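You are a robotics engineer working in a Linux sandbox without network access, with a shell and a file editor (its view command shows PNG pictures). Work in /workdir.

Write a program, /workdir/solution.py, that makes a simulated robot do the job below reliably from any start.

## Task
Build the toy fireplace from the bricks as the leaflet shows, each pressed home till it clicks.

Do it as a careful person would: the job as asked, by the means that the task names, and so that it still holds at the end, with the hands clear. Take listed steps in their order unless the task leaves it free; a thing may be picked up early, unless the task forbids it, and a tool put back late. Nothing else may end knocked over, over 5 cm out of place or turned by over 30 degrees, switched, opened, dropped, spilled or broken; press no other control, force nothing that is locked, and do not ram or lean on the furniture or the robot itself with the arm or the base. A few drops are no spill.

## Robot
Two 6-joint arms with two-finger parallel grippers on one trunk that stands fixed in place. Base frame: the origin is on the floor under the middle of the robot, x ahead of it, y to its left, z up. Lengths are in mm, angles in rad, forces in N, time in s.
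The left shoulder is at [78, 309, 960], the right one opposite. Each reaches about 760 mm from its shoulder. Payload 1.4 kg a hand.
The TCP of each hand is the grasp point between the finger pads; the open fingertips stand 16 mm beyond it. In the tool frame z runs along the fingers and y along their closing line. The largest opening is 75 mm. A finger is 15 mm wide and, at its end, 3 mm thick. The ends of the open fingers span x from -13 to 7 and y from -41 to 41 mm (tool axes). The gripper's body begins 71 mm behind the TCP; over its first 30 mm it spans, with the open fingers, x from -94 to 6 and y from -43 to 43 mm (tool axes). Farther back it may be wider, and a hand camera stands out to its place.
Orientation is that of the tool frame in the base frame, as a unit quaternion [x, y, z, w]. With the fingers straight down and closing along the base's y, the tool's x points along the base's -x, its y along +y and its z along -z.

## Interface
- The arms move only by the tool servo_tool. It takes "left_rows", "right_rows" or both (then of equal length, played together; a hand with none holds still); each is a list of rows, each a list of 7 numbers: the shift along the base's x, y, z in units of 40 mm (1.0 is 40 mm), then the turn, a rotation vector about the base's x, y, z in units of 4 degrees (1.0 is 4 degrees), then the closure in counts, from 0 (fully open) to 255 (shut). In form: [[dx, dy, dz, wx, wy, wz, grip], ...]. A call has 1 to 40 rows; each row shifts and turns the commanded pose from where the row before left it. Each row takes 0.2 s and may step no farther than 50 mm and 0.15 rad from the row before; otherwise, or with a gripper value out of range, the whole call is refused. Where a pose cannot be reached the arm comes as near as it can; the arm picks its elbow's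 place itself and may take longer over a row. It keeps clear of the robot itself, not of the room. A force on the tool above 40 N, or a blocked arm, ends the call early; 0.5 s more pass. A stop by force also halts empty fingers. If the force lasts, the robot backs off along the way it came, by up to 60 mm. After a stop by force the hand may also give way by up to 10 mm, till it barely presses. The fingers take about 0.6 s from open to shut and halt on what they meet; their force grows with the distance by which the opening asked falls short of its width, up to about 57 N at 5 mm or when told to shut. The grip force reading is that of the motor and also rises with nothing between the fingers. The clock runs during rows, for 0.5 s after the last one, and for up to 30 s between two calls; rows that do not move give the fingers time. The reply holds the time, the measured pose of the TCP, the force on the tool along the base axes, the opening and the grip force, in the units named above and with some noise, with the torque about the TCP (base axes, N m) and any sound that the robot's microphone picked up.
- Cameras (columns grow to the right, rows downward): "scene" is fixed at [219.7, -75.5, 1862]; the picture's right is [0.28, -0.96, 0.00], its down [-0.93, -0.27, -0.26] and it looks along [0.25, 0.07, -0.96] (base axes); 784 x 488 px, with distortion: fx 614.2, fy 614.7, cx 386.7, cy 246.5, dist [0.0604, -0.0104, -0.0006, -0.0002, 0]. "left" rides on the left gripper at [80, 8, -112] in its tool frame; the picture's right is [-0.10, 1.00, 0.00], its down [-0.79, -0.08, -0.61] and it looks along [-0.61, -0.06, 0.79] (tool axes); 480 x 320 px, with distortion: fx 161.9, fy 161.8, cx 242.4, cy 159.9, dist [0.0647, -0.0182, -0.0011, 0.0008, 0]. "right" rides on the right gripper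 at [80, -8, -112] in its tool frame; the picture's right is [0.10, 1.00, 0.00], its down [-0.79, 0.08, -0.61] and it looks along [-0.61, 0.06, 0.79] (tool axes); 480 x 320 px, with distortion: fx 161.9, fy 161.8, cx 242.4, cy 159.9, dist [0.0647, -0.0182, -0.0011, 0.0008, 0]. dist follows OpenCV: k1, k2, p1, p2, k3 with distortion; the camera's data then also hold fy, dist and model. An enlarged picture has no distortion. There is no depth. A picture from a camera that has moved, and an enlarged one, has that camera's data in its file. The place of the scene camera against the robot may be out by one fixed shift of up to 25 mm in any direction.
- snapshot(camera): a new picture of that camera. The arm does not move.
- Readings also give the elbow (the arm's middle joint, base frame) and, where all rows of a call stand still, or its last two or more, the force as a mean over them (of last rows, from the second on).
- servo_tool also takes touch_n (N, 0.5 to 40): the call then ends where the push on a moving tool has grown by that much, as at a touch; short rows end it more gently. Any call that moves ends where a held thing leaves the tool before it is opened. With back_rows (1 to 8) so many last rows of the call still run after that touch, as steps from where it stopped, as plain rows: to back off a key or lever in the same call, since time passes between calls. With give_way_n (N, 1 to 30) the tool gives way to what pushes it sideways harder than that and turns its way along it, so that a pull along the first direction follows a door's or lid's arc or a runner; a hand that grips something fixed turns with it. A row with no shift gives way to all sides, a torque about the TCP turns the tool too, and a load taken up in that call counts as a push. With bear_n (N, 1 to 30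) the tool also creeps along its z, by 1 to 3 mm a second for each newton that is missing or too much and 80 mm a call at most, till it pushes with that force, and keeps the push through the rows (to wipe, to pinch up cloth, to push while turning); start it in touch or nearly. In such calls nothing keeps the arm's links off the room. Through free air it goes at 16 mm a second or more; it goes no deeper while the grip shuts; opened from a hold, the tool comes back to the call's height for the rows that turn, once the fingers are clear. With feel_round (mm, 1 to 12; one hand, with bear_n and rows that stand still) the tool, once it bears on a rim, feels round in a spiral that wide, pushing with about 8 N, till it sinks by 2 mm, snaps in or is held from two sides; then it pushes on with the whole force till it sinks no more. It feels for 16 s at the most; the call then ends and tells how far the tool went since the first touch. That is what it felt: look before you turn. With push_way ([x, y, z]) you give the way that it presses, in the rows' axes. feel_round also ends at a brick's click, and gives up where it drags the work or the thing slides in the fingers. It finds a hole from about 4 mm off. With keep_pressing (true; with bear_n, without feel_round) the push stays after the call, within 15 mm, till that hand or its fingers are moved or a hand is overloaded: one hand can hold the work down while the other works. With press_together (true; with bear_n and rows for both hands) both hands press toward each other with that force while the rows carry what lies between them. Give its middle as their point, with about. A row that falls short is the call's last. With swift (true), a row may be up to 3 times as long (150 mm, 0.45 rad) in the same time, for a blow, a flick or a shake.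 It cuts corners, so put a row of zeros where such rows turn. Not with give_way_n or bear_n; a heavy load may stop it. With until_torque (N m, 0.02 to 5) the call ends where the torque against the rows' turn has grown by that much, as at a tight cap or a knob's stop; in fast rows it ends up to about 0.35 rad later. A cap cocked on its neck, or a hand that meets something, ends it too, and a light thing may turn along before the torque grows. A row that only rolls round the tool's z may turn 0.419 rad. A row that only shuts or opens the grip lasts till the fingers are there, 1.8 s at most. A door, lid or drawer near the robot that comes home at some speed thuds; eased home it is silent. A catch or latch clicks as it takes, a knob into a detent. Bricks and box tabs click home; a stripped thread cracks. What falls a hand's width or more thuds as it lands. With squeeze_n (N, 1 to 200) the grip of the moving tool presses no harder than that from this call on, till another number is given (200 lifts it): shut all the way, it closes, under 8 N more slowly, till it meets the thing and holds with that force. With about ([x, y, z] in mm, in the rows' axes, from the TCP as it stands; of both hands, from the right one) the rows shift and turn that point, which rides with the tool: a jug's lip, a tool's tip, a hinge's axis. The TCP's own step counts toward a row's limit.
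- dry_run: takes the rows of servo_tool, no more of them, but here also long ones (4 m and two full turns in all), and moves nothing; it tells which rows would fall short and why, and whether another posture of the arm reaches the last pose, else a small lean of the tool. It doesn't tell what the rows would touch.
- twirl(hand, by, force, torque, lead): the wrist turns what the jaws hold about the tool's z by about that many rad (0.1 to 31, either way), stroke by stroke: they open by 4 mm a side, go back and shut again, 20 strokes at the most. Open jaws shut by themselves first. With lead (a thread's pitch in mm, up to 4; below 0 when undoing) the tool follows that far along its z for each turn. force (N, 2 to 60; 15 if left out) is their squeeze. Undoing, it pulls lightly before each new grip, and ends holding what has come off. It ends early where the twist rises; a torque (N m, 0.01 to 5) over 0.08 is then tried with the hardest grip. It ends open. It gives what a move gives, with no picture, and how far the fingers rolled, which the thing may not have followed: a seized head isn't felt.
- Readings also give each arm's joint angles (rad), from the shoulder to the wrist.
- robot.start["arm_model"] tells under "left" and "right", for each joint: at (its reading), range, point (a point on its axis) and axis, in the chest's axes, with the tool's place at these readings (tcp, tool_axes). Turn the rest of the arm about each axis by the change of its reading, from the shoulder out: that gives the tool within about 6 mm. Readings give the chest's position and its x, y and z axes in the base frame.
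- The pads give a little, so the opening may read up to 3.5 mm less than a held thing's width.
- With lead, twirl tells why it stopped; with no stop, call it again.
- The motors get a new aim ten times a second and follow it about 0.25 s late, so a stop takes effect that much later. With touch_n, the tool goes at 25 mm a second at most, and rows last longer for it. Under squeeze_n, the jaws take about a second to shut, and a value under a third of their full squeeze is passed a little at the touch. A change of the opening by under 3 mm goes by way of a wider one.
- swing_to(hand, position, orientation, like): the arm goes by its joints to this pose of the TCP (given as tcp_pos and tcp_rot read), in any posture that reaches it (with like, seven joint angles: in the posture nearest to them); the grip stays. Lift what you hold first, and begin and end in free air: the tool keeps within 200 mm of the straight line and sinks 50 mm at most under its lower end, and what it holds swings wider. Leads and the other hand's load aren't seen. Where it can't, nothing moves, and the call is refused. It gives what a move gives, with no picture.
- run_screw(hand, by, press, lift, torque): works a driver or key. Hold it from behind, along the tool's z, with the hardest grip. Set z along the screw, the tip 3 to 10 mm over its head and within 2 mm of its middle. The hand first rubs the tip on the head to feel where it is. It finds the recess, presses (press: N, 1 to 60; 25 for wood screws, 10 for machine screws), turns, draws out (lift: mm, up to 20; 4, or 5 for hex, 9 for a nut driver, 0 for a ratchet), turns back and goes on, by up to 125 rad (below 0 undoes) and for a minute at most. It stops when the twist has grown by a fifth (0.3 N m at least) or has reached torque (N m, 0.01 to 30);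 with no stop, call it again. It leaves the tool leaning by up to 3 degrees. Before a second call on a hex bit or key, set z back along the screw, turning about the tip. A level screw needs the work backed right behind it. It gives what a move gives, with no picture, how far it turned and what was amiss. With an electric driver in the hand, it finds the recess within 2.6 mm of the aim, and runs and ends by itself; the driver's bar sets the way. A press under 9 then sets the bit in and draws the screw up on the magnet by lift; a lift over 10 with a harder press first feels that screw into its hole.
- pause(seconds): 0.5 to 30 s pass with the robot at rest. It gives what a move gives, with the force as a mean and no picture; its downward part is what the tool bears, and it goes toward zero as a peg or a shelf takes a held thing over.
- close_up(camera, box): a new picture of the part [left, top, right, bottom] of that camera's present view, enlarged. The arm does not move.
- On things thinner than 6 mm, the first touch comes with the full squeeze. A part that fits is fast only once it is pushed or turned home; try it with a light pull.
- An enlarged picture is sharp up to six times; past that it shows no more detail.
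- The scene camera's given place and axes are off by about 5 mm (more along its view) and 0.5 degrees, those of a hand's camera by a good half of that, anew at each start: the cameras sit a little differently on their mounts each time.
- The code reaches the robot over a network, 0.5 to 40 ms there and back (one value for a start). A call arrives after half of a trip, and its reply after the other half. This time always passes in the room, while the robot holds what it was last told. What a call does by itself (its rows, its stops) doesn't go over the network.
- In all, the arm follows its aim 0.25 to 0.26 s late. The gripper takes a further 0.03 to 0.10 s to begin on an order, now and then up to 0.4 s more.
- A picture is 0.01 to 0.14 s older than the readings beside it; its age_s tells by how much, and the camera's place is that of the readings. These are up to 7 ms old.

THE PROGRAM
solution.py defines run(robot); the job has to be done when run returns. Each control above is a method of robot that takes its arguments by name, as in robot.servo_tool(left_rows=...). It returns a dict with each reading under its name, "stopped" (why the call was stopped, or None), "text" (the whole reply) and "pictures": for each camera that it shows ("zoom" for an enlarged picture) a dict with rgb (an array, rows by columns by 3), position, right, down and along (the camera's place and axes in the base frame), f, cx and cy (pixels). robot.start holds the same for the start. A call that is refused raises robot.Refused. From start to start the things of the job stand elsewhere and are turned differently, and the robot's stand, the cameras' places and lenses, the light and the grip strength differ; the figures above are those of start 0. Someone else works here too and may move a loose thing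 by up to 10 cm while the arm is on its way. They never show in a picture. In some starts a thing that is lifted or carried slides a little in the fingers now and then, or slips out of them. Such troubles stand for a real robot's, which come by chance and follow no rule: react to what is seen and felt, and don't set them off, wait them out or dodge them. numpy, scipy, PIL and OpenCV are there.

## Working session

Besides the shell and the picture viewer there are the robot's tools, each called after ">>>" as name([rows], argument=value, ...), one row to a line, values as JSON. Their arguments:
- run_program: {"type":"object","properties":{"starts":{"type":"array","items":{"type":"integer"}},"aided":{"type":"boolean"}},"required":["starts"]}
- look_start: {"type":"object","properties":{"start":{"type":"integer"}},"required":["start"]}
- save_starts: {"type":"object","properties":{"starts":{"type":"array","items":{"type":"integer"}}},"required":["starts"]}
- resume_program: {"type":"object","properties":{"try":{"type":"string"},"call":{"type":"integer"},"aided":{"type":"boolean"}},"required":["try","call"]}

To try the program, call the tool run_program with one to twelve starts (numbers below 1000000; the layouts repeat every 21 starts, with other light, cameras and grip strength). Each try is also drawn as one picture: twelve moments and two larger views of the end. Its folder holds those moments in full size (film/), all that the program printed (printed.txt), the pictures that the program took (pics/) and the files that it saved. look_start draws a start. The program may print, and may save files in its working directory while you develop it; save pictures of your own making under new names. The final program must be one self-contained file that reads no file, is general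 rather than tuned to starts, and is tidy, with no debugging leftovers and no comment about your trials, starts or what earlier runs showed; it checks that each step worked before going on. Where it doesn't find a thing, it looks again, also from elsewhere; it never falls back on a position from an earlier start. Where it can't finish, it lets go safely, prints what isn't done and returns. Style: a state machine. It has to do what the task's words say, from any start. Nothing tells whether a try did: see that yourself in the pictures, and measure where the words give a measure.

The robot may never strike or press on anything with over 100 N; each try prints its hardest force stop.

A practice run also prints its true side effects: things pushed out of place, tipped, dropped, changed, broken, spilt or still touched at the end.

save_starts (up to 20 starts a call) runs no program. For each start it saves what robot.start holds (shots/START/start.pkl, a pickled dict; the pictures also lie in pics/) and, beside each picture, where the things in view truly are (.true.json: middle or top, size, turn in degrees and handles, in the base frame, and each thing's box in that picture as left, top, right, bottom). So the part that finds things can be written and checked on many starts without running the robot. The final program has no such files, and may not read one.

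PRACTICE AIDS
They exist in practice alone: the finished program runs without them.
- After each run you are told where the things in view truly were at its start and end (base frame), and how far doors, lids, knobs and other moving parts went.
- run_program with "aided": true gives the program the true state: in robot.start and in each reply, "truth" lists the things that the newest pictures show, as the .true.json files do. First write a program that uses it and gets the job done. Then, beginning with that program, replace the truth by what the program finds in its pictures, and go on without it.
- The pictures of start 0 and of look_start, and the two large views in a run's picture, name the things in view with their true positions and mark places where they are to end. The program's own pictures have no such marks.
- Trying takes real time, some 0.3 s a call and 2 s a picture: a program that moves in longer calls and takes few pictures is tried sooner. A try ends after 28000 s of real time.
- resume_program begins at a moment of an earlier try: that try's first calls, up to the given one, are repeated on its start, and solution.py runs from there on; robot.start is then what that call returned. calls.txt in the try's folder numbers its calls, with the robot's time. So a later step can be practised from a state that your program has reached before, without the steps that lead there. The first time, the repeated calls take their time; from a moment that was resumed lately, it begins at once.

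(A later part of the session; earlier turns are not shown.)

```bash
cd /workdir && sed -n 1,520p src/g_builder.py
```

```text
# ---------------------------------------------------------------- the state machine

State = enum.Enum("State", "FIND_PLATE CALIBRATE SURVEY CHOOSE SEARCH RAKE DRAG PICK SET_DOWN CARRY SEAT "
                           "CHECK PRESS MEND INSPECT RECOVER WITHDRAW DONE")

LOOKING = 46.0
LIGHT_PUSH = 4.0
SUNK, ASTRAY = 2.0, 1.9
PATIENCE = 14


class Builder:
    """Each state is the method of the same name; it does its step, checks it, and names the next state."""

    def __init__(self, robot):
        self.sounds = []
        self.arms = [Arm(robot, side, self.sounds) for side in ("right", "left")]
        self.dice = np.random.default_rng(0)
        self.out = set(self.arms)
        self.site = self.base = self.move = None
        self.setbacks, self.plate_lost, self.finished = 0, True, False
        self.latched_before, self.mended = 0, set()

    @property
    def latched(self):
        """How many bricks hold: each clicks as it goes home and pops as it comes loose."""
        return self.sounds.count("click") - self.sounds.count("pop")

    @property
    def clicked(self):
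        return self.latched > self.latched_before

    def run(self):
        state = State.FIND_PLATE
        while state is not State.DONE:
            try:
                state = getattr(self, state.name.lower())()
            except Exception as trouble:
                print(f"{state.name}: {trouble}")
                self.setbacks += 1
                state = State.RECOVER if self.setbacks <= PATIENCE else State.WITHDRAW

    # ------------------------------------------------------------ moving about

    def in_turn(self):
        """The arms, first the one that is at work."""
        return sorted(self.arms, key=lambda arm: arm not in self.out)

    def travel(self, arm, end):
        """Takes an arm to a pose, high enough to clear all things. The other arm makes room first."""
        for other in self.out - {arm}:
            self.park(other)
        self.out.add(arm)
        self.cruise(arm, end)

    def load(self, arm):
        """The move, if this arm holds its piece."""
        return self.move if self.move and self.move.arm is arm and self.move.holding else None

    def park(self, arm):
        self.cruise(arm, shift(230, arm.outward * 450, arm.chain.shoulder[1]) @ turn(z=0.6 * arm.outward) @ FINGERS_DOWN)
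        self.out.discard(arm)

    def cruise(self, arm, end):
        if self.site is None:
            return arm.follow(arm.swing(end, min(arm.tool[2, 3], end[2, 3])))
        load = self.load(arm)
        points, level, options = self.site.obstacles(load and load.piece), self.site.table.level, []

        def berth(tool):
            gap = clearance(tool, (arm.width, arm.opening), points, level)
            return min(gap, load.piece.shape.hull.gap(carry(inv(tool @ load.held), points)).min()) if load else gap

        wanted = min(berth(arm.tool) - 1, berth(end) - 1, 15)
        for height in level + np.array([65, 90, 120, 150, 180, 220, 270]):
            way = arm.swing(end, height)
            options.append((min(map(berth, way)), way))
            if options[-1][0] >= wanted:
                break
        return arm.follow(max(options, key=lambda option: option[0])[1])

    def lookouts(self, arm):
        for out, side, rise, tilt in ((420, -160, 90, 24), (420, 160, 90, 24), (230, 160, 75, 8), (230, -160, 75, 8)):
            x, y = arm.chain.foot + (out, side * arm.outward)
            yield shift(x, y, arm.chain.shoulder[1] + rise) @ turn(y=-tilt * DEG) @ FINGERS_DOWN

    def vantage(self, arm, place, roll=0.0, heights=(100, 200)):
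        """A pose from which the arm's camera sees the place past the fingers; None if it reaches none."""
        facing = turn(z=np.arctan2(*(place[:2] - arm.chain.foot)[::-1]))
        points = self.site.obstacles() if self.site else np.zeros((0, 3))
        for lean, tilt, across, height in self.dice.uniform((-0.2, -0.1, -0.5, heights[0]),
                                                            (0.2, 0.6, 0.5, heights[1]), (600, 4)):
            tool = facing @ turn(x=lean, y=-tilt) @ turn(z=roll) @ FINGERS_DOWN
            camera = tool @ arm.mount
            ray = camera[:3, :3] @ (across, -0.45, 1)
            tool[:3, 3] = place - camera[:3, 3] + ray * (height + camera[2, 3]) / ray[2]
            if (250 < tool[0, 3] < max(place[0] + 30, 350) and norm(ray[:2]) < -1.1 * ray[2] and arm.room(tool) > 0.1
                    and clearance(tool, (WIDEST,), points, place[2]) > 18):
                return tool
        return None

    def stand_over(self, place, heights):
        """Brings a camera, the nearer one if it can, to where it sees the place well."""
        for arm in sorted(self.arms, key=lambda arm: norm(place[:2] - arm.chain.foot) - 80 * (arm in self.out)):
            tool = self.vantage(arm, place, self.dice.uniform(-0.8, 0.8), heights)
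            if tool is not None:
                self.travel(arm, tool)
                return arm
        return None

    def let_go(self, rise):
        move, arm = self.move, self.move.arm
        for extra in (0, 3, 6):
            arm.grip(move.release + extra, free=False)
            if arm.width > move.release - 2:
                move.holding = False
                return arm.lift(rise)
        raise Trouble("the fingers do not open")

    # ------------------------------------------------------------ looking

    def screens(self, arm):
        load = self.load(arm)
        return arm.screens() + ([load.piece.shape.hull.moved(inv(arm.eye) @ load.held)] if load else [])

    def spot_plate(self, arm):
        """The base plate's pose, wherever the arm's camera now sees it; else None."""
        picture = arm.enlarge(np.r_[0, 0, arm.view.size])
        stats = cv2.connectedComponentsWithStats(green_mask(picture.rgb))[2][1:]
        for x, y, w, h, area in stats[np.argsort(-stats[:, cv2.CC_STAT_AREA])[:2]]:
            if area > 300:
                near = arm.look(picture.rays(list(itertools.product((x - 8, x + w + 8), (y - 8, y + h + 8)))))
                seen = find_base(near, arm.camera, self.screens(arm), self.site.built if self.site else ())
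                if seen is not None:
                    return levelled(arm.camera @ seen)
        return None

    def scan(self, arm):
        """Looks over the table from where the arm is: strikes off bricks that are gone and enters new ones."""
        site, camera, (w, h) = self.site, arm.camera, arm.view.size
        pictures = [arm.enlarge((left, 0, left + 0.53 * w, 0.53 * h)) for left in (0, 0.47 * w)]
        patches = site.table.add(pictures, camera, arm.screens(), arm.table_colour, site.things())
        site.loose = [piece for piece in site.loose if not site.table.lacks(piece, camera)]
        for middle, radius in patches:
            ray = middle - camera[:3, 3]
            in_view = arm.view.shows(arm.view.project(carry(inv(camera), middle + radius * COMPASS)), 14).all()
            if in_view and norm(ray[:2]) < -1.3 * ray[2] and radius < 90:
                picture = arm.look_at(middle, radius + 32)
                known = [shape.hull.moved(inv(camera) @ place) for shape, place in site.things()]
                for piece in identify(picture, camera, arm.screens() + known, arm.table_colour, middle, radius + 25):
                    site.enter(piece)
            site.doubt(middle)

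    def look_at_model(self, arm):
        """Corrects the base plate's pose from a picture of all of it."""
        parts, view = parts_of(self.site.built), inv(arm.camera)
        picture = arm.look(carry(view @ self.base, skin_of(parts) * (1.2, 1.3, 1)))
        fit = fit_parts(picture, parts, view @ self.base, self.screens(arm), 13, (5, 5, 5, 0.02, 0.02, 0.05),
                        turns=np.arange(-3, 4) * 0.02, count=3)
        self.plate_lost = fit.quality < 0.68
        if self.plate_lost:
            raise Trouble("the base plate is not where it was")
        self.note_base(arm.camera @ fit.T)
        return fit

    def note_base(self, base):
        self.base, self.site.plate.place = base, levelled(base, self.site.table.level)

    def sight(self, span):
        """Takes a close look at the piece of the move, which lies loose, and corrects its pose."""
        move, arm, shape = self.move, self.move.arm, self.move.piece.shape
        if shape is BASE:
            fit = self.look_at_model(arm)
        else:
            picture, view = arm.look_at(carry(move.start, shape.middle), shape.radius + span + 5), inv(arm.camera)
            walls = [kind.hull.moved(view @ place) for kind, place in self.site.model()[1:]]
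            fit = fit_parts(picture, alone(shape), view @ move.start, arm.screens() + walls, span,
                            (5, 5, 2 + span / 3, 0.01, 0.01, 0.1), (7, 6, 5, 4) if span > 5 else (5, 4),
                            np.arange(-2, 3) * min(span / shape.radius / 4, 0.15), count=2)
            if fit.quality < 0.66 and span < 20:
                return self.sight(20)
            if fit.quality < 0.6:
                self.site.lose(move.piece)
                raise Trouble(f"the {shape.name} is not where it was")
        move.piece.place = move.start = levelled(arm.camera @ fit.T)

    def gauge(self, span=3.0, again=True):
        """Measures the piece under the hand against its goal; gives its offset (base plate's axes)."""
        move, arm, parts = self.move, self.move.arm, parts_of(self.site.built)
        shape, seen = move.piece.shape, inv(arm.eye) @ move.held
        ring = COMPASS * (shape.radius + 14 + span)
        foot = carry(inv(arm.camera) @ self.base, move.target[:3, 3] * (1, 1, 0) + ring)
        picture = arm.look(np.vstack([carry(seen, shape.middle + ring), foot]))
        model = fit_parts(picture, parts, inv(arm.camera) @ self.base, arm.screens() + [shape.hull.moved(seen)],
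                          span, (5, 5, 5, 0.02, 0.02, 0.05), turns=(-0.02, 0, 0.02), count=2)
        if model.quality < 0.7 and again:
            self.look_at_model(arm)
            return self.gauge(again=False)
        walls = [solid.moved(model.T @ place) for kind, place in parts[1:] for solid in kind.solids]
        piece = fit_parts(picture, alone(shape), seen, arm.screens() + walls, 0, (0.7, 0.7, 0.7, 0.01, 0.01, 0.01))
        if len(piece.outline) < 40:
            piece.T, piece.quality = seen, 1
        elif not move.holding:
            anew = fit_parts(picture, alone(shape), seen, arm.screens() + walls, 5, (3, 3, 3, 0.03, 0.03, 0.03), count=2)
            piece = max(piece, anew, key=lambda fit: fit.quality)
        elif piece.quality < 0.75:
            piece = max(piece, self.fit_in_hand(picture, walls), key=lambda fit: fit.quality)
        if min(piece.quality, model.quality) < 0.55:
            raise Trouble(f"the {shape.name} is not seen at its place")
        self.note_base(arm.camera @ model.T)
        move.held = arm.eye @ piece.T
        return (inv(model.T) @ piece.T - move.target)[:3, 3]

    def check_grip(self):
        move, width = self.move, self.move.arm.width
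        if abs(width + 1.2 - move.grasp.width) > 3:
            raise Trouble(f"the fingers stand {width:.0f} mm apart, which does not fit the {move.piece.shape.name}")

    def fit_in_hand(self, picture, walls=()):
        """Seeks the held piece, which may have slid or turned between the pads."""
        move, arm = self.move, self.move.arm
        closing = np.abs(move.held[1, :3]).argmax()
        axes = tuple(np.delete(np.arange(3), closing)) + (3 + closing,)
        for span, turns, count in ((5, (0,), 2), (14, np.arange(-6, 7) * 5 * DEG, 4)):
            fit = fit_parts(picture, alone(move.piece.shape), inv(arm.eye) @ move.held, arm.screens() + list(walls),
                            span, (3, 3, 3, 0.04, 0.04, 0.04), turns=turns, axes=axes, count=count)
            if fit.quality > 0.72:
                break
        return fit

    def look_in_hand(self):
        """Measures how the piece sits in the fingers. Tells if it was made out."""
        move, arm, shape = self.move, self.move.arm, self.move.piece.shape
        self.check_grip()
        fit = self.fit_in_hand(arm.look_at(carry(arm.tool @ move.held, shape.middle), shape.radius + 12))
        if fit.quality > 0.6:
            move.held = arm.eye @ fit.T
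        return fit.quality > 0.6

    # ------------------------------------------------------------ handling

    def reach_for_piece(self):
        """Brings the open hand down to its grasp of the move's piece, looking at it on the way."""
        move, arm = self.move, self.move.arm
        arm.opening = move.opening
        self.travel(arm, shift(z=HOVER) @ move.start @ move.grasp.tool)
        self.sight(9)
        above = move.piece.shape.height + STUD_HEIGHT + 4 - carry(move.grasp.tool, UP * TIP)[2]
        leeway = np.array([1.6, min(1.6, (move.opening - move.grasp.width) / 3), 1 + move.piece.shape.height / 40])
        for rise, slack in ((above, (1.5, 1.2, 3)), (0, 1)):
            for attempt in range(5):
                arm.follow([shift(z=rise) @ move.start @ move.grasp.tool], pace=8)
                self.sight(3)
                miss = (inv(shift(z=rise) @ move.start @ move.grasp.tool) @ arm.tool)[:3, 3]
                if (np.abs(miss) < leeway * slack * (1 + attempt / 5)).all():
                    break
        move.held = inv(arm.tool) @ move.start
        if norm(miss) > 4:
            raise Trouble(f"the fingers do not get down beside the {move.piece.shape.name}")

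    def take_hold(self, rise):
        """Shuts the fingers, which brings the piece to the middle between them, and lifts it."""
        move, arm = self.move, self.move.arm
        arm.grip(0, free=False)
        self.check_grip()
        move.held = shift(y=-carry(move.held, move.piece.shape.middle)[1]) @ move.held
        move.holding, move.placed = True, False
        arm.lift(rise)
        self.check_grip()

    def over_goal(self, offset):
        """The hand's pose that brings the piece to its goal, but for an offset (base plate's axes)."""
        return self.base @ shift(*offset) @ self.move.target @ inv(self.move.held)

    def line_up(self, offset, tolerance):
        for attempt in range(3):
            self.move.arm.follow([self.over_goal(offset)], pace=6)
            miss = self.gauge() - offset
            if miss[2] > (3.5 if attempt else 6):
                raise Trouble(f"something is under the {self.move.piece.shape.name}")
            if norm(miss[:2]) < tolerance and miss[2] < 3.5:
                break

    def bear(self, offset, forces, yaws=0.0, points=0.0):
        """Puts forces on the piece, which stands this far off its goal; each with a yaw, and at a point beside its middle."""
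        move, arm, reads = self.move, self.move.arm, []
        for force, yaw, point in zip(forces, np.zeros(len(forces)) + yaws, np.zeros_like(forces) + points):
            stand = arm.reading_for(self.over_goal(offset) @ move.held @ turn(z=yaw) @ inv(move.held))
            reads.append(arm.leaning(stand, self.base[:3, :3] @ force, carry(move.held, point)))
        arm.play(reads, rest=2, free=False)

    def feel(self):
        """Gauges a piece that stands on the model, which may have slid along with it."""
        move, arm = self.move, self.move.arm
        place = arm.tool @ move.held
        adrift = (place - self.base @ move.target)[:2, 3]
        self.base = shift(*adrift / 2) @ self.base
        off = self.gauge(min(8, 3 + norm(adrift) / 2))
        ray = self.base[:3, :3].T @ (place - arm.camera)[:3, 3]
        depth_error = np.clip(off[2] - np.clip(off[2], LEAD_IN, STUD_HEIGHT), -0.8, 0.8) * (off[2] > SUNK)
        return off - np.r_[ray[:2] / ray[2] * depth_error, 0]

    def nudge(self, aside, pushed):
        """Wriggles the piece sideways, so that it drops onto the studs. After a push the arm first unloads."""
        shares = np.array([0, 0, 0.3, 0.6, 0.8, 1, 1, 1, 1, 0.5, 0])
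        loads = np.r_[[0.0 if pushed else 1.0] * 2, np.ones(9)]
        yaws = np.r_[0, 0, 0.5, -1, 1, -1, 1, -1, 0.9, -0.7, 0.2] * (0.5 / self.move.piece.shape.radius + 0.4 * DEG)
        self.bear(UP * STUD_HEIGHT, LIGHT_PUSH * (np.outer(shares, aside) - np.outer(loads, UP)), yaws)

    def push_home(self, rocking):
        most = min(12 + 3 * self.move.piece.shape.sockets, 29)
        ramp = np.linspace(LIGHT_PUSH, most, 6)
        circle = np.arange(14.0 if rocking else 2)
        forces = np.r_[ramp, 0 * circle + most, ramp[-2::-2]]
        points = np.zeros((len(forces), 3))
        points[6:-3, :2] = rocking * np.c_[np.cos(circle), np.sin(circle)] * np.minimum(3 + circle, 10)[:, None]
        self.bear(0 * UP, -forces[:, None] * UP, points=points)

    def work_in(self, press):
        """Works the piece, which hangs just over its place, onto its studs. Tells if it went on."""
        move = self.move
        off = (inv(self.base) @ move.arm.tool @ move.held - move.target)[:3, 3]
        self.bear(np.r_[off[:2], min(off[2], STUD_HEIGHT)], np.outer((-0.5, -1), LIGHT_PUSH * UP))
        off, bias, pushed = self.feel(), np.zeros(3), False
        for attempt in range(6):
            doubtful = attempt or off[2] > LEAD_IN + 0.3 or norm(off[:2]) > 0.5
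            if doubtful if off[2] > SUNK else norm(off[:2]) > ASTRAY:
                self.nudge(bias - 0.32 * unit(off * (1, 1, 0)), pushed or off[2] < SUNK)
                bias -= 0.09 * np.clip(off * (2, 2, 0), -1, 1)
                off = self.feel()
            leeway = ASTRAY if off[2] < SUNK else 1.2 if off[2] < LEAD_IN + 0.3 or attempt > 2 else 0.55
            pushed = norm(off[:2]) < leeway
            if pushed:
                for rocking in (False, True) if press else ():
                    if not self.clicked and (off[2] < SUNK or not rocking):
                        self.push_home(rocking)
                        off = 0 * UP if self.clicked else self.feel()
            went_on = self.clicked or (pushed and off[2] < (SUNK if press else STUD_HEIGHT + 0.5))
            if went_on or norm(off[:2]) > 6 or off[2] > STUD_HEIGHT + 1.5:
                break
        self.bear(off, np.zeros((1, 3)))
        return went_on

    # ------------------------------------------------------------ choosing the next state

    def tick_off(self):
        self.site.loose.remove(self.move.piece)
        self.site.built.append(self.move.goal)
        self.setbacks = 0
        for arm in self.arms:
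            arm.missed.clear()
        return State.CHOOSE

    def remedy(self):
        """What to do about a piece that was let go in its place but is not known to be home."""
        move = self.move
        if move.chances:
            move.chances -= 1
            return State.RETAKE if move.chances == 3 and not self.clicked else State.PRESS
        if self.clicked:
            return self.tick_off()
        move.piece.place = self.base @ move.target
        self.site.lose(move.piece)
        return State.CHOOSE

    def resume(self):
        """Where to go on after a setback."""
        move = self.move
        if move and move.holding:
            if move.goal and move.piece.failures % 3 and move.arm.room(self.over_goal(UP * HOVER)) > 0:
                return State.CARRY
            move.goal, move.target = None, move.start
            return State.SET_DOWN
        return self.remedy() if move and move.placed else State.CHOOSE

    # ------------------------------------------------------------ the states

    def find_plate(self):
        for arm in self.in_turn():
            arm.opening = 0 if self.load(arm) else LOOKING
            for tool in self.lookouts(arm):
                self.travel(arm, tool)
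                base = self.spot_plate(arm)
                if base is not None and self.site:
                    self.note_base(base)
                    self.plate_lost = False
                    return self.resume()
                if base is not None:
                    self.base = base
                    return State.CALIBRATE
        raise Trouble("the base plate is nowhere to be seen")

    def calibrate(self):
        """Learns the errors of each arm's readings by looking at the base plate from several sides."""
        sights = []
        for arm in self.in_turn():
            arm.opening, eyes, colours = LOOKING, [], []
            for roll in np.linspace(-1.5, 1.5, 6):
                tool = self.vantage(arm, self.base[:3, 3], roll)
                if tool is None:
                    continue
                self.travel(arm, tool)
                picture = arm.look_at(self.base[:3, 3], 135)
                seen = find_base(picture, arm.camera, arm.screens())
                if seen is not None:
                    sights.append((arm, arm.read, nearest_twin(seen, inv(arm.camera) @ self.base, BASE.period)))
                    colours.append(colour_round(picture, seen))
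                if len(eyes) < 3:
                    eye = find_fingers(arm.look(carry(inv(arm.mount), [(6, 0, 8)])), arm.mount, arm.width)
                    eyes += [] if eye is None else [to_twist(inv(arm.mount) @ eye)]
            if not eyes or len(colours) < 3:
                raise Trouble(f"the {arm.side} camera saw too little to be calibrated")
            arm.eye, arm.table_colour = arm.mount @ from_twist(np.median(eyes, 0)), np.median(colours, 0)
        self.base, misfits = fit_errors(sights, self.base)
        if np.sum(misfits > 6) > 1:
            raise Trouble("the sights of the base plate do not agree")
        self.site, self.plate_lost = Site(self.arms, self.base), False
        return State.SURVEY

    def survey(self):
        for arm in self.in_turn():
            for tool in self.lookouts(arm):
                self.travel(arm, tool)
                self.scan(arm)
        self.site.table.outline(self.site.plate.place)
        return State.CHOOSE

    def search(self):
        """Takes a closer look where something was lost or not made out; if nothing is left, at the whole table."""
        site = self.site
        for piece in [piece for piece in site.loose if site.spare(piece.shape) > 0]:
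            site.lose(piece)
        while site.doubts and site.missing():
            arm = self.stand_over(site.doubts.pop(), (130, 190))
            if arm:
                doubts = list(site.doubts)
                self.scan(arm)
                site.doubts = [place for place in site.doubts if any(place is old for old in doubts)]
        if not site.missing():
            return State.CHOOSE
        self.setbacks += 4
        if self.setbacks > PATIENCE:
            raise Trouble("not found: " + ", ".join(kind.name for kind in site.missing()))
        return State.SURVEY

    def choose(self):
        site, self.move, self.latched_before = self.site, None, self.latched
        if self.latched >= len(site.built):
            self.mended.clear()
        elif set(site.topmost()) - self.mended:
            return State.MEND
        if len(site.built) == len(GOALS):
            return State.INSPECT
        if site.missing():
            return State.SEARCH
        self.move = site.next_move()
        self.base = site.plate.place
        self.setbacks += 0.25
        if self.move is None or self.setbacks > PATIENCE:
            raise Trouble("no way is found to go on")
        return State.DRAG if self.move.piece is site.plate else State.PICK if self.move.grasp.width else State.RAKE

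    def pick(self):
        self.reach_for_piece()
        self.take_hold(HOVER)
        return State.CARRY if self.move.goal else State.SET_DOWN

    def set_down(self):
        move, arm = self.move, self.move.arm
        self.travel(arm, shift(z=HOVER) @ move.target @ inv(move.held))
        self.look_in_hand()
        arm.follow([shift(z=-0.5) @ move.target @ inv(move.held)], pace=8, free=False)
        move.piece.place = move.start = move.target
        self.let_go(HOVER)
        self.sight(6)
        return State.CHOOSE

    def drag(self):
        """Slides the base plate by two of its studs."""
        move, arm = self.move, self.move.arm
        self.reach_for_piece()
        stand = levelled(move.start, move.start[2, 3] + (move.grasp.tool - inv(move.held))[2, 3])
        way = [between(stand, levelled(move.target, stand[2, 3]), t) @ inv(move.held) for t in np.linspace(0, 1, 34)]
        arm.stroke(way[:1])
        arm.grip(move.grasp.width - 3.5, free=False)
        arm.stroke(way)
        self.note_base(levelled(arm.tool @ move.held))
        self.let_go(HOVER)
        self.look_at_model(arm)
        return State.CHOOSE

    def rake(self):
        """Draws a piece that is too far off to be grasped nearer with the closed fingertips."""
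        move, arm = self.move, self.move.arm
        pull = (move.target - move.start)[:3, 3]
        arm.opening = 0
        self.travel(arm, shift(z=20) @ move.start @ move.grasp.tool)
        self.sight(9)
        arm.follow([shift(z=5) @ move.start @ move.grasp.tool], pace=8)
        self.sight(3)
        stands = [shift(*pull * t) @ move.start @ move.grasp.tool for t in np.linspace(0, 1, int(norm(pull) / 4))]
        arm.stroke(stands[:1] * 3 + stands)
        move.piece.place = move.start = shift(*pull) @ move.start
        arm.follow([shift(z=HOVER) @ stands[-1]], pace=15)
        self.sight(12)
        return State.CHOOSE

    def carry(self):
        """Brings the piece to just over its place."""
        move, arm, built = self.move, self.move.arm, frozenset(self.site.built)
        sidestep = berth_of(move.goal, built)[0]
        self.travel(arm, self.over_goal(sidestep + UP * headroom(move.goal, built)))
        if not self.look_in_hand() or not fits_in(move, built):
            move.goal = None
            raise Trouble(f"the {move.piece.shape.name} does not sit right in the fingers")
        self.look_at_model(arm)
        above = self.over_goal(sidestep + UP * headroom(move.goal, built))
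        if norm((above - arm.tool)[:2, 3]) > 1.5:
```

```bash
cd /workdir && sed -n 520,660p src/g_builder.py; cat src/d_arm.py
```

```text
        if norm((above - arm.tool)[:2, 3]) > 1.5:
            arm.follow([above], pace=6)
        self.line_up(sidestep + UP * (STUD_HEIGHT + 6), 3)
        return State.SEAT

    def seat(self):
        """Works the piece onto its studs. It is pressed home in the hand where the fingers have room for that."""
        move, built = self.move, frozenset(self.site.built)
        for _ in range(3):
            self.line_up(berth_of(move.goal, built)[0] / 4 + UP * (STUD_HEIGHT + 2.5), 1.4)
            move.placed = True
            if self.work_in(press=move.piece.shape is not HEARTH):
                self.let_go(headroom(move.goal, built) + 10)
                return State.CHECK
            move.placed = False
        raise Trouble(f"the {move.piece.shape.name} does not go onto its studs")

    def check(self):
        """Looks at the piece with the hand off it: it has to lie flush in its place and to have clicked."""
        move = self.move
        move.held = inv(move.arm.tool) @ self.base @ shift(z=0 if self.clicked else 2) @ move.target
        off = self.gauge(5)
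        move.cocked = (inv(self.base) @ move.arm.tool @ move.held)[2, :2]
        if norm(off) < 6 if self.clicked else norm(off) < 2.5 and not move.chances:
            return self.tick_off()
        return self.remedy()

    def press(self):
        """Pushes a piece that stands in its place home with the fingertips on its studs."""
        move = self.move
        move.arm, grasp = self.site.pressing(move)
        move.presses.append(grasp)
        arm, rise = move.arm, headroom(move.goal, self.site.built)
        arm.opening, place = grasp.width, self.base @ shift(z=2) @ move.target
        self.travel(arm, shift(z=rise) @ place @ grasp.tool)
        for height in (7, 2, 2):
            move.held = inv(arm.tool) @ place
            self.gauge(5)
            place = levelled(arm.tool @ move.held)
            if norm((shift(z=height) @ place @ grasp.tool - arm.tool)[:3, 3]) > 1.6:
                arm.follow([shift(z=height) @ place @ grasp.tool], pace=6)
        move.held = inv(shift(z=-2) @ arm.tool) @ place
        self.work_in(press=True)
        arm.lift(rise)
        return State.CHECK

    def retake(self):
        """Takes a piece that does not go home off its place, to set it anew."""
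        move, built = self.move, self.site.built
        arm = move.arm = move.carrier
        tool, points = shift(z=LEAD_IN) @ move.target @ move.grasp.tool, skin_of(parts_of(built))
        wider = [move.release + extra for extra in (15, 10, 5)]
        arm.opening = first_of(width for width in wider if clearance(tool, (width,), points, 0) > 2) or move.release
        self.travel(arm, self.base @ shift(z=headroom(move.goal, built) + move.piece.shape.height) @ tool)
        for rise in (move.piece.shape.height + 2, 0):
            self.look_at_model(arm)
            arm.follow([self.base @ shift(z=rise) @ tool], pace=8)
        move.held = inv(move.grasp.tool)
        self.take_hold(headroom(move.goal, built))
        return State.CARRY

    def mend(self):
        """A brick has popped loose: the topmost bricks are pressed again, one by one, till it clicks."""
        site = self.site
        goal = [goal for goal in site.topmost() if goal not in self.mended][-1]
        piece = Piece(goal.shape, site.plate.place @ goal.place)
        self.mended.add(goal)
        site.built.remove(goal)
        site.loose.append(piece)
        self.move = Move(self.in_turn()[0], piece, None, piece.place, 0, goal.place, 0, goal)
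        self.move.placed, self.move.chances = True, 0
        return State.PRESS

    def inspect(self):
        """Looks the model over till each brick that shows has been seen in its place."""
        if self.latched < len(GOALS):
            return State.WITHDRAW
        seen, amiss = set(), set()
        for look in range(5):
            arm = self.stand_over(self.base[:3, 3] + UP * SHELF / 2, (90, 160))
            if arm is None:
                raise Trouble("no camera gets to see the model")
            fit = self.look_at_model(arm)
            for index, goal in enumerate(self.site.built, 1):
                support = fit.support[fit.outline.owner == index]
                if len(support) > 30:
                    (seen if support.mean() > 0.45 else amiss).add(goal)
            if look and not amiss - seen:
                self.finished = True
                return State.WITHDRAW
        print("Not seen in place: " + ", ".join(goal.shape.name for goal in amiss - seen))
        return State.WITHDRAW

    def recover(self):
        """Gets the hand clear after a step that failed."""
        move = self.move
        if move:
            arm = move.arm
            move.piece.failures += 1
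            arm.missed.append(arm.tool)
            arm.grip(arm.opening, free=False)
            if move.holding and arm.width < 5:
                move.holding, move.piece.place = False, arm.tool @ move.held
                move.placed = bool(move.goal) and norm((move.piece.place - self.base @ move.target)[:2, 3]) < 10
                if not move.placed:
                    self.site.lose(move.piece)
            if move.holding and not move.placed:
                arm.lift(HOVER)
            else:
                self.let_go(HOVER)
        return State.FIND_PLATE if self.plate_lost else self.resume()

    def withdraw(self):
        """Puts down what is held, takes the hands out of the way, and tells what is not done."""
        move, steps = self.move, [functools.partial(self.park, arm) for arm in self.out]
        if move:
            move.target = move.start
            steps[:0] = [self.set_down] * (move.holding and not move.placed) + [functools.partial(self.let_go, HOVER)]
        for step in steps:
            try:
                step()
            except Exception as trouble:
                print(f"WITHDRAW: {trouble}")
        built = self.site.built if self.site else []
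        left = [goal.shape.name for goal in GOALS if goal not in built]
        left += ["the click of a brick that is in place"] * (len(built) - self.latched)
        print("The fireplace is built." if self.finished else "Not done: " + (", ".join(left) or "the last check"))
        return State.DONE


def run(robot):
    Builder(robot).run()

# ---------------------------------------------------------------- one arm

WIDEST, TIP = 75.0, 16.0


def slab(*levels):
    return Solid([(x, y, z) for z, xs, ys in levels for x in xs for y in ys])


FINGER = (slab((TIP, (6.5, -7), (0, 3)), (-10, (6.5, -32), (0, 8))),
          slab((-10, (6.5, -32), (0, 8)), (-32, (6.5, -53), (0, 22)), (-68, (6.5, -88), (0, 25))))
PALM = slab((-66, (9, -95), (-62, 62)), (-101, (9, -95), (-62, 62)))
WRIST = slab((-101, (-9, -79), (-35, 35)), (-135, (20, -115), (-68, 68)), (-270, (20, -115), (-68, 68)))
BOOM = slab((-98, (62, 108), (-28, 28)), (-145, (-10, 108), (-28, 28)))


def finger_solids(width):
    mirror = np.diag([1.0, -1, 1, 1])
    return [part.moved(side @ shift(y=width / 2)) for side in (np.eye(4), mirror) for part in FINGER]


def clearance(tool, openings, points, level):
    """How far the hand, at these openings, keeps from the points and its body from the table."""
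    near = carry(inv(tool), points)
    near[:, 1] = np.abs(near[:, 1])
    near = near[(near[:, 2] < TIP + 20) & (near[:, 1] < 90) & (np.abs(near[:, 0]) < np.minimum(70 - near[:, 2], 140))]
    gaps = [carry(tool, solid.corners)[:, 2].min() - level - 4 for solid in (PALM, WRIST, BOOM)]
    gaps += [solid.gap(near[near[:, 2] < -40]).min(initial=25) - 5 for solid in (PALM, WRIST, BOOM)]
    gaps += [part.gap(near - (0, width / 2, 0)).min(initial=20) for width in openings for part in FINGER]
    return min(gaps)


class Trouble(Exception):
    """A step did not work; the message says what was seen."""


class Arm:
    """One arm with its camera. Its poses are true ones, corrected for the errors of its readings."""

    # How large each error may be: the arm's seat, the joints' zeros, their sag, and the camera's mount.
    LIKELY = np.r_[[3] * 3, [0.3 * DEG] * 3, [1.5 * DEG] * 6, [0.7 * DEG] * 2, [2 * DEG] * 2, [3] * 3, [0.4 * DEG] * 3]
    STIFFNESS = np.array([300, 300, 300, 11, 11, 11]) * 1000.0

    def __init__(self, robot, side, sounds):
        self.robot, self.side, self.sounds = robot, side, sounds
        start = robot.start
        self.chain = Chain(start["arm_model"][side], pose(start["chest position"], np.array(start["chest axes"]).T))
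        first = start["pictures"][side]
        self.view, self.bulge = Picture(first), np.array(first.get("dist", [0, 0]))[:2]
        self.mount = inv(self.chain.tool) @ self.view.read
        self.mount[:3, 3] = 80, np.sign(self.mount[1, 3]) * 7.9, -111.6
        self.bias = (self.view.read @ inv(self.mount) - self.chain.tool)[:3, 3]
        self.eye = self.mount.copy()
        self.errors = np.zeros(len(self.LIKELY))
        self.outward = np.sign(self.chain.foot[1])
        self.opening, self.table_colour, self.missed = WIDEST, None, []
        self.note(start)
        self.aim = self.read

    def note(self, reply):
        axes = Rotation.from_quat(reply[self.side + "_tcp_rot"]).as_matrix()
        self.read = pose(reply[self.side + "_tcp_pos"] + self.bias, axes)
        self.width = reply[self.side + "_width"]
        self.force = np.array(reply[self.side + "_contact_force"])
        self.listen(reply)

    def listen(self, reply):
        self.sounds += re.findall("click|pop", str(reply.get("heard")))

    def camera_at(self, read, errors=None):
        e = self.errors if errors is None else errors
        q = self.chain.joints(read)
        _, points, axes = self.chain.forward(q)
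        levers = dot(axes, np.cross(carry(read, (-44, 0, -100)) - points, -UP)) / 300
        bent = self.chain.forward(q + e[6:12] + np.r_[0, e[12:16], 0] * levers)[0]
        seat = shift(*self.chain.foot, self.chain.shoulder[1])
        return seat @ from_twist(e[:6]) @ inv(seat) @ bent @ self.mount @ from_twist(e[16:])

    @property
    def camera(self):
        return self.camera_at(self.read)

    @property
    def tool(self):
        return self.camera @ inv(self.eye)

    def reading_for(self, tool):
        read = tool
        for _ in range(4):
            if self.chain.room(read) < -0.1:
                break
            read = read @ inv(self.camera_at(read) @ inv(self.eye)) @ tool
        return read

    def room(self, tools):
        """The joints' room at true poses, with a reserve that keeps the elbow well bent."""
        return self.chain.room(tools @ (self.eye @ inv(self.mount @ from_twist(self.errors[16:]))), self.errors[6:12], 9)

    def screens(self):
        """The hand's own parts, in its camera's frame."""
        return [solid.moved(inv(self.eye)) for solid in finger_solids(self.width) + [PALM]]

    def enlarge(self, box):
        reply = self.robot.close_up(camera=self.side, box=np.round(box, 1).tolist())
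        picture = Picture(reply["pictures"]["zoom"])
        self.read = picture.read @ inv(self.mount)
        self.listen(reply)
        return picture

    def look(self, points, least=40):
        """An enlarged picture that takes in the points (camera frame) as far as the view does."""
        flat = points[:, :2] / np.maximum(points[:, 2:], 0.4 * norm(points)[:, None])
        r2 = np.minimum(dot(flat, flat), 2.5)[:, None]
        pixels = self.view.centre + self.view.f * flat * (1 + self.bulge[0] * r2 + self.bulge[1] * r2 ** 2)
        low, high = np.clip([pixels.min(0), pixels.max(0)], 0, self.view.size)
        half = self.view.size * np.clip(((high - low) / self.view.size).max() / 2, least / self.view.size[0], 0.5)
        middle = np.clip((low + high) / 2, half, self.view.size - half)
        return self.enlarge(np.r_[middle - half, middle + half])

    def look_at(self, place, radius):
        return self.look(carry(inv(self.camera), place) + radius * np.vstack([COMPASS, UP / 2, -UP / 2]))

    def play(self, reads, rest=1, free=True):
        """Steps through the poses (as read), then stands for some rows.

        In free air, the way the arm comes to rest off its command is learnt and allowed for in the next move.
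        """
        closure = float(np.clip(255 * (1 - self.opening / WIDEST), 0, 255))
        rows = []
        for read in reads:
            step, spin = (read - self.aim)[:3, 3], to_twist(read @ inv(self.aim))[3:]
            count = int(max(norm(step) / 45, norm(spin) / 0.14)) + 1
            rows += [np.r_[step / 40 / count, spin / (4 * DEG) / count, closure].tolist()] * count
            self.aim = read
        rows += [[0.0] * 6 + [closure]] * rest
        for first in range(0, len(rows), 40):
            try:
                reply = self.robot.servo_tool(**{self.side + "_rows": rows[first:first + 40]})
            except self.robot.Refused as refusal:
                self.aim = self.read
                raise Trouble(str(refusal)) from None
            self.note(reply)
            if reply["stopped"] or (reads and "out of reach" in reply["text"]):
                self.missed += [] if reply["stopped"] else [self.aim]
                self.aim = self.read
                raise Trouble(reply["stopped"] or f"the {self.side} arm fell short")
        if free:
            self.aim = between(self.aim, self.read, 0.5 if norm((self.aim - self.read)[:3, 3]) < 5 else 1)

    def follow(self, way, pace=40, **options):
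        """Goes along a way of true poses, gathering speed at its start and easing in at its end."""
        way = [self.tool] + list(way)
        legs = [max(norm((b - a)[:3, 3]) / pace, norm(to_twist(b @ inv(a))[3:]) / 0.13, 1e-6)
                for a, b in zip(way, way[1:])]
        marks, steps = np.r_[0, np.cumsum(legs)], np.zeros(1)
        while steps.sum() < marks[-1]:
            rows = np.arange(len(steps) + 1.0)
            steps = np.minimum(np.minimum(0.4 + 0.35 * rows, 0.1 + 0.25 * rows[::-1]), 1)
        along = np.interp(np.cumsum(steps) / steps.sum() * marks[-1], marks, np.arange(len(way)))
        poses = [between(way[int(t)], way[int(t) + 1], t % 1) for t in np.minimum(along, len(legs) - 1e-9)]
        self.play([self.reading_for(tool) for tool in poses], **options)

    def raised(self, tool, height):
        """The pose lifted to the height, and drawn in toward the shoulder as far as the arm needs."""
        inward = np.r_[unit(self.chain.foot - tool[:2, 3]), 0]
        rise = max(0, height - tool[2, 3])
        tries = np.array([shift(*inward * pull + UP * rise * share) @ tool
                          for share in (1, 0.75, 0.5, 0.25) for pull in np.linspace(0, 1.5 * rise * share, 25)])
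        return next(iter(tries[self.room(tries) > min(0.05, self.room(tool))]), tool)

    def lift(self, rise):
        self.follow([self.raised(self.tool, self.tool[2, 3] + rise * share) for share in (0.3, 0.65, 1)], pace=15)

    def swing(self, end, height):
        """A way up to the height, round by an even turn of all joints, and down to the end."""
        a, b = self.raised(self.tool, height), self.raised(end, height)
        qa, qb = self.chain.joints(a), self.chain.joints(b)
        count = int(max(norm((b - a)[:3, 3]) / 20, np.abs(qb - qa).max() / 0.12)) + 2
        over = [self.chain.forward(qa + (qb - qa) * t)[0] for t in np.linspace(0, 1, count)[1:-1]]
        return [a] + [self.raised(tool, min(a[2, 3], b[2, 3])) for tool in over] + [b, end]

    def leaning(self, read, force, point):
        """The command with which the soft joints, standing at this pose, put the force on the point."""
        q = self.chain.joints(read)
        _, points, axes = self.chain.forward(q)
        torques = dot(axes, np.cross(carry(read, point) - points, force))
        for share in (1, 0.8, 0.6, 0.4, 0.2, 0):
            command = self.chain.forward(q + torques / self.STIFFNESS * np.r_[1, 1, 1, share, share, share])[0]
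            if self.chain.room(command) > 0.01:
                break
        return command

    def stroke(self, way):
        """Goes along a way of true poses, bearing down lightly with the fingertips."""
        self.play([self.leaning(self.reading_for(tool), -3 * UP, TIP * UP) for tool in way], free=False)

    def grip(self, opening, **options):
        self.opening = opening
        self.play([], rest=3, **options)


def fit_errors(sights, base):
    """Fits each arm's errors and the base plate's pose to sights of it: (arm, reading, pose in the camera)."""
    arms = list(dict.fromkeys(arm for arm, _, _ in sights))
    size = len(Arm.LIKELY)
    scale = np.array([1.2, 1.2, 1.5, 7 / DEG, 7 / DEG, 7 / DEG])
    level = lambda v: shift(*base[:3, 3] + v[:3]) @ turn(z=yaw_of(base) + v[3] * DEG)

    def misfit(sight, own, common):
        arm, read, seen = sight
        return to_twist(inv(level(common)) @ arm.camera_at(read, own * Arm.LIKELY) @ seen) * scale

    x = np.zeros(size * len(arms) + 4)
    for round_ in range(4):
        tie = np.r_[np.ones(len(x) - 4), np.zeros(4)]
        A, b, misfits = np.diag(tie), -tie * x, []
        for sight in sights:
            used = np.r_[arms.index(sight[0]) * size + np.arange(size), len(x) - 4 + np.arange(4)]
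            off = misfit(sight, *np.split(x[used], [size]))
            J = np.array([misfit(sight, *np.split(x[used] + d, [size])) - off for d in 0.01 * np.eye(size + 4)]).T * 100
            weight = 1 / (1 + dot(off, off) / 25) if round_ > 1 else 1
            A[np.ix_(used, used)] += weight * J.T @ J
            b[used] -= weight * J.T @ off
            misfits.append(norm(off))
        x += np.linalg.solve(A, b)
    for k, arm in enumerate(arms):
        arm.errors = x[k * size:(k + 1) * size] * Arm.LIKELY
    return level(x[-4:]), np.array(misfits)
```

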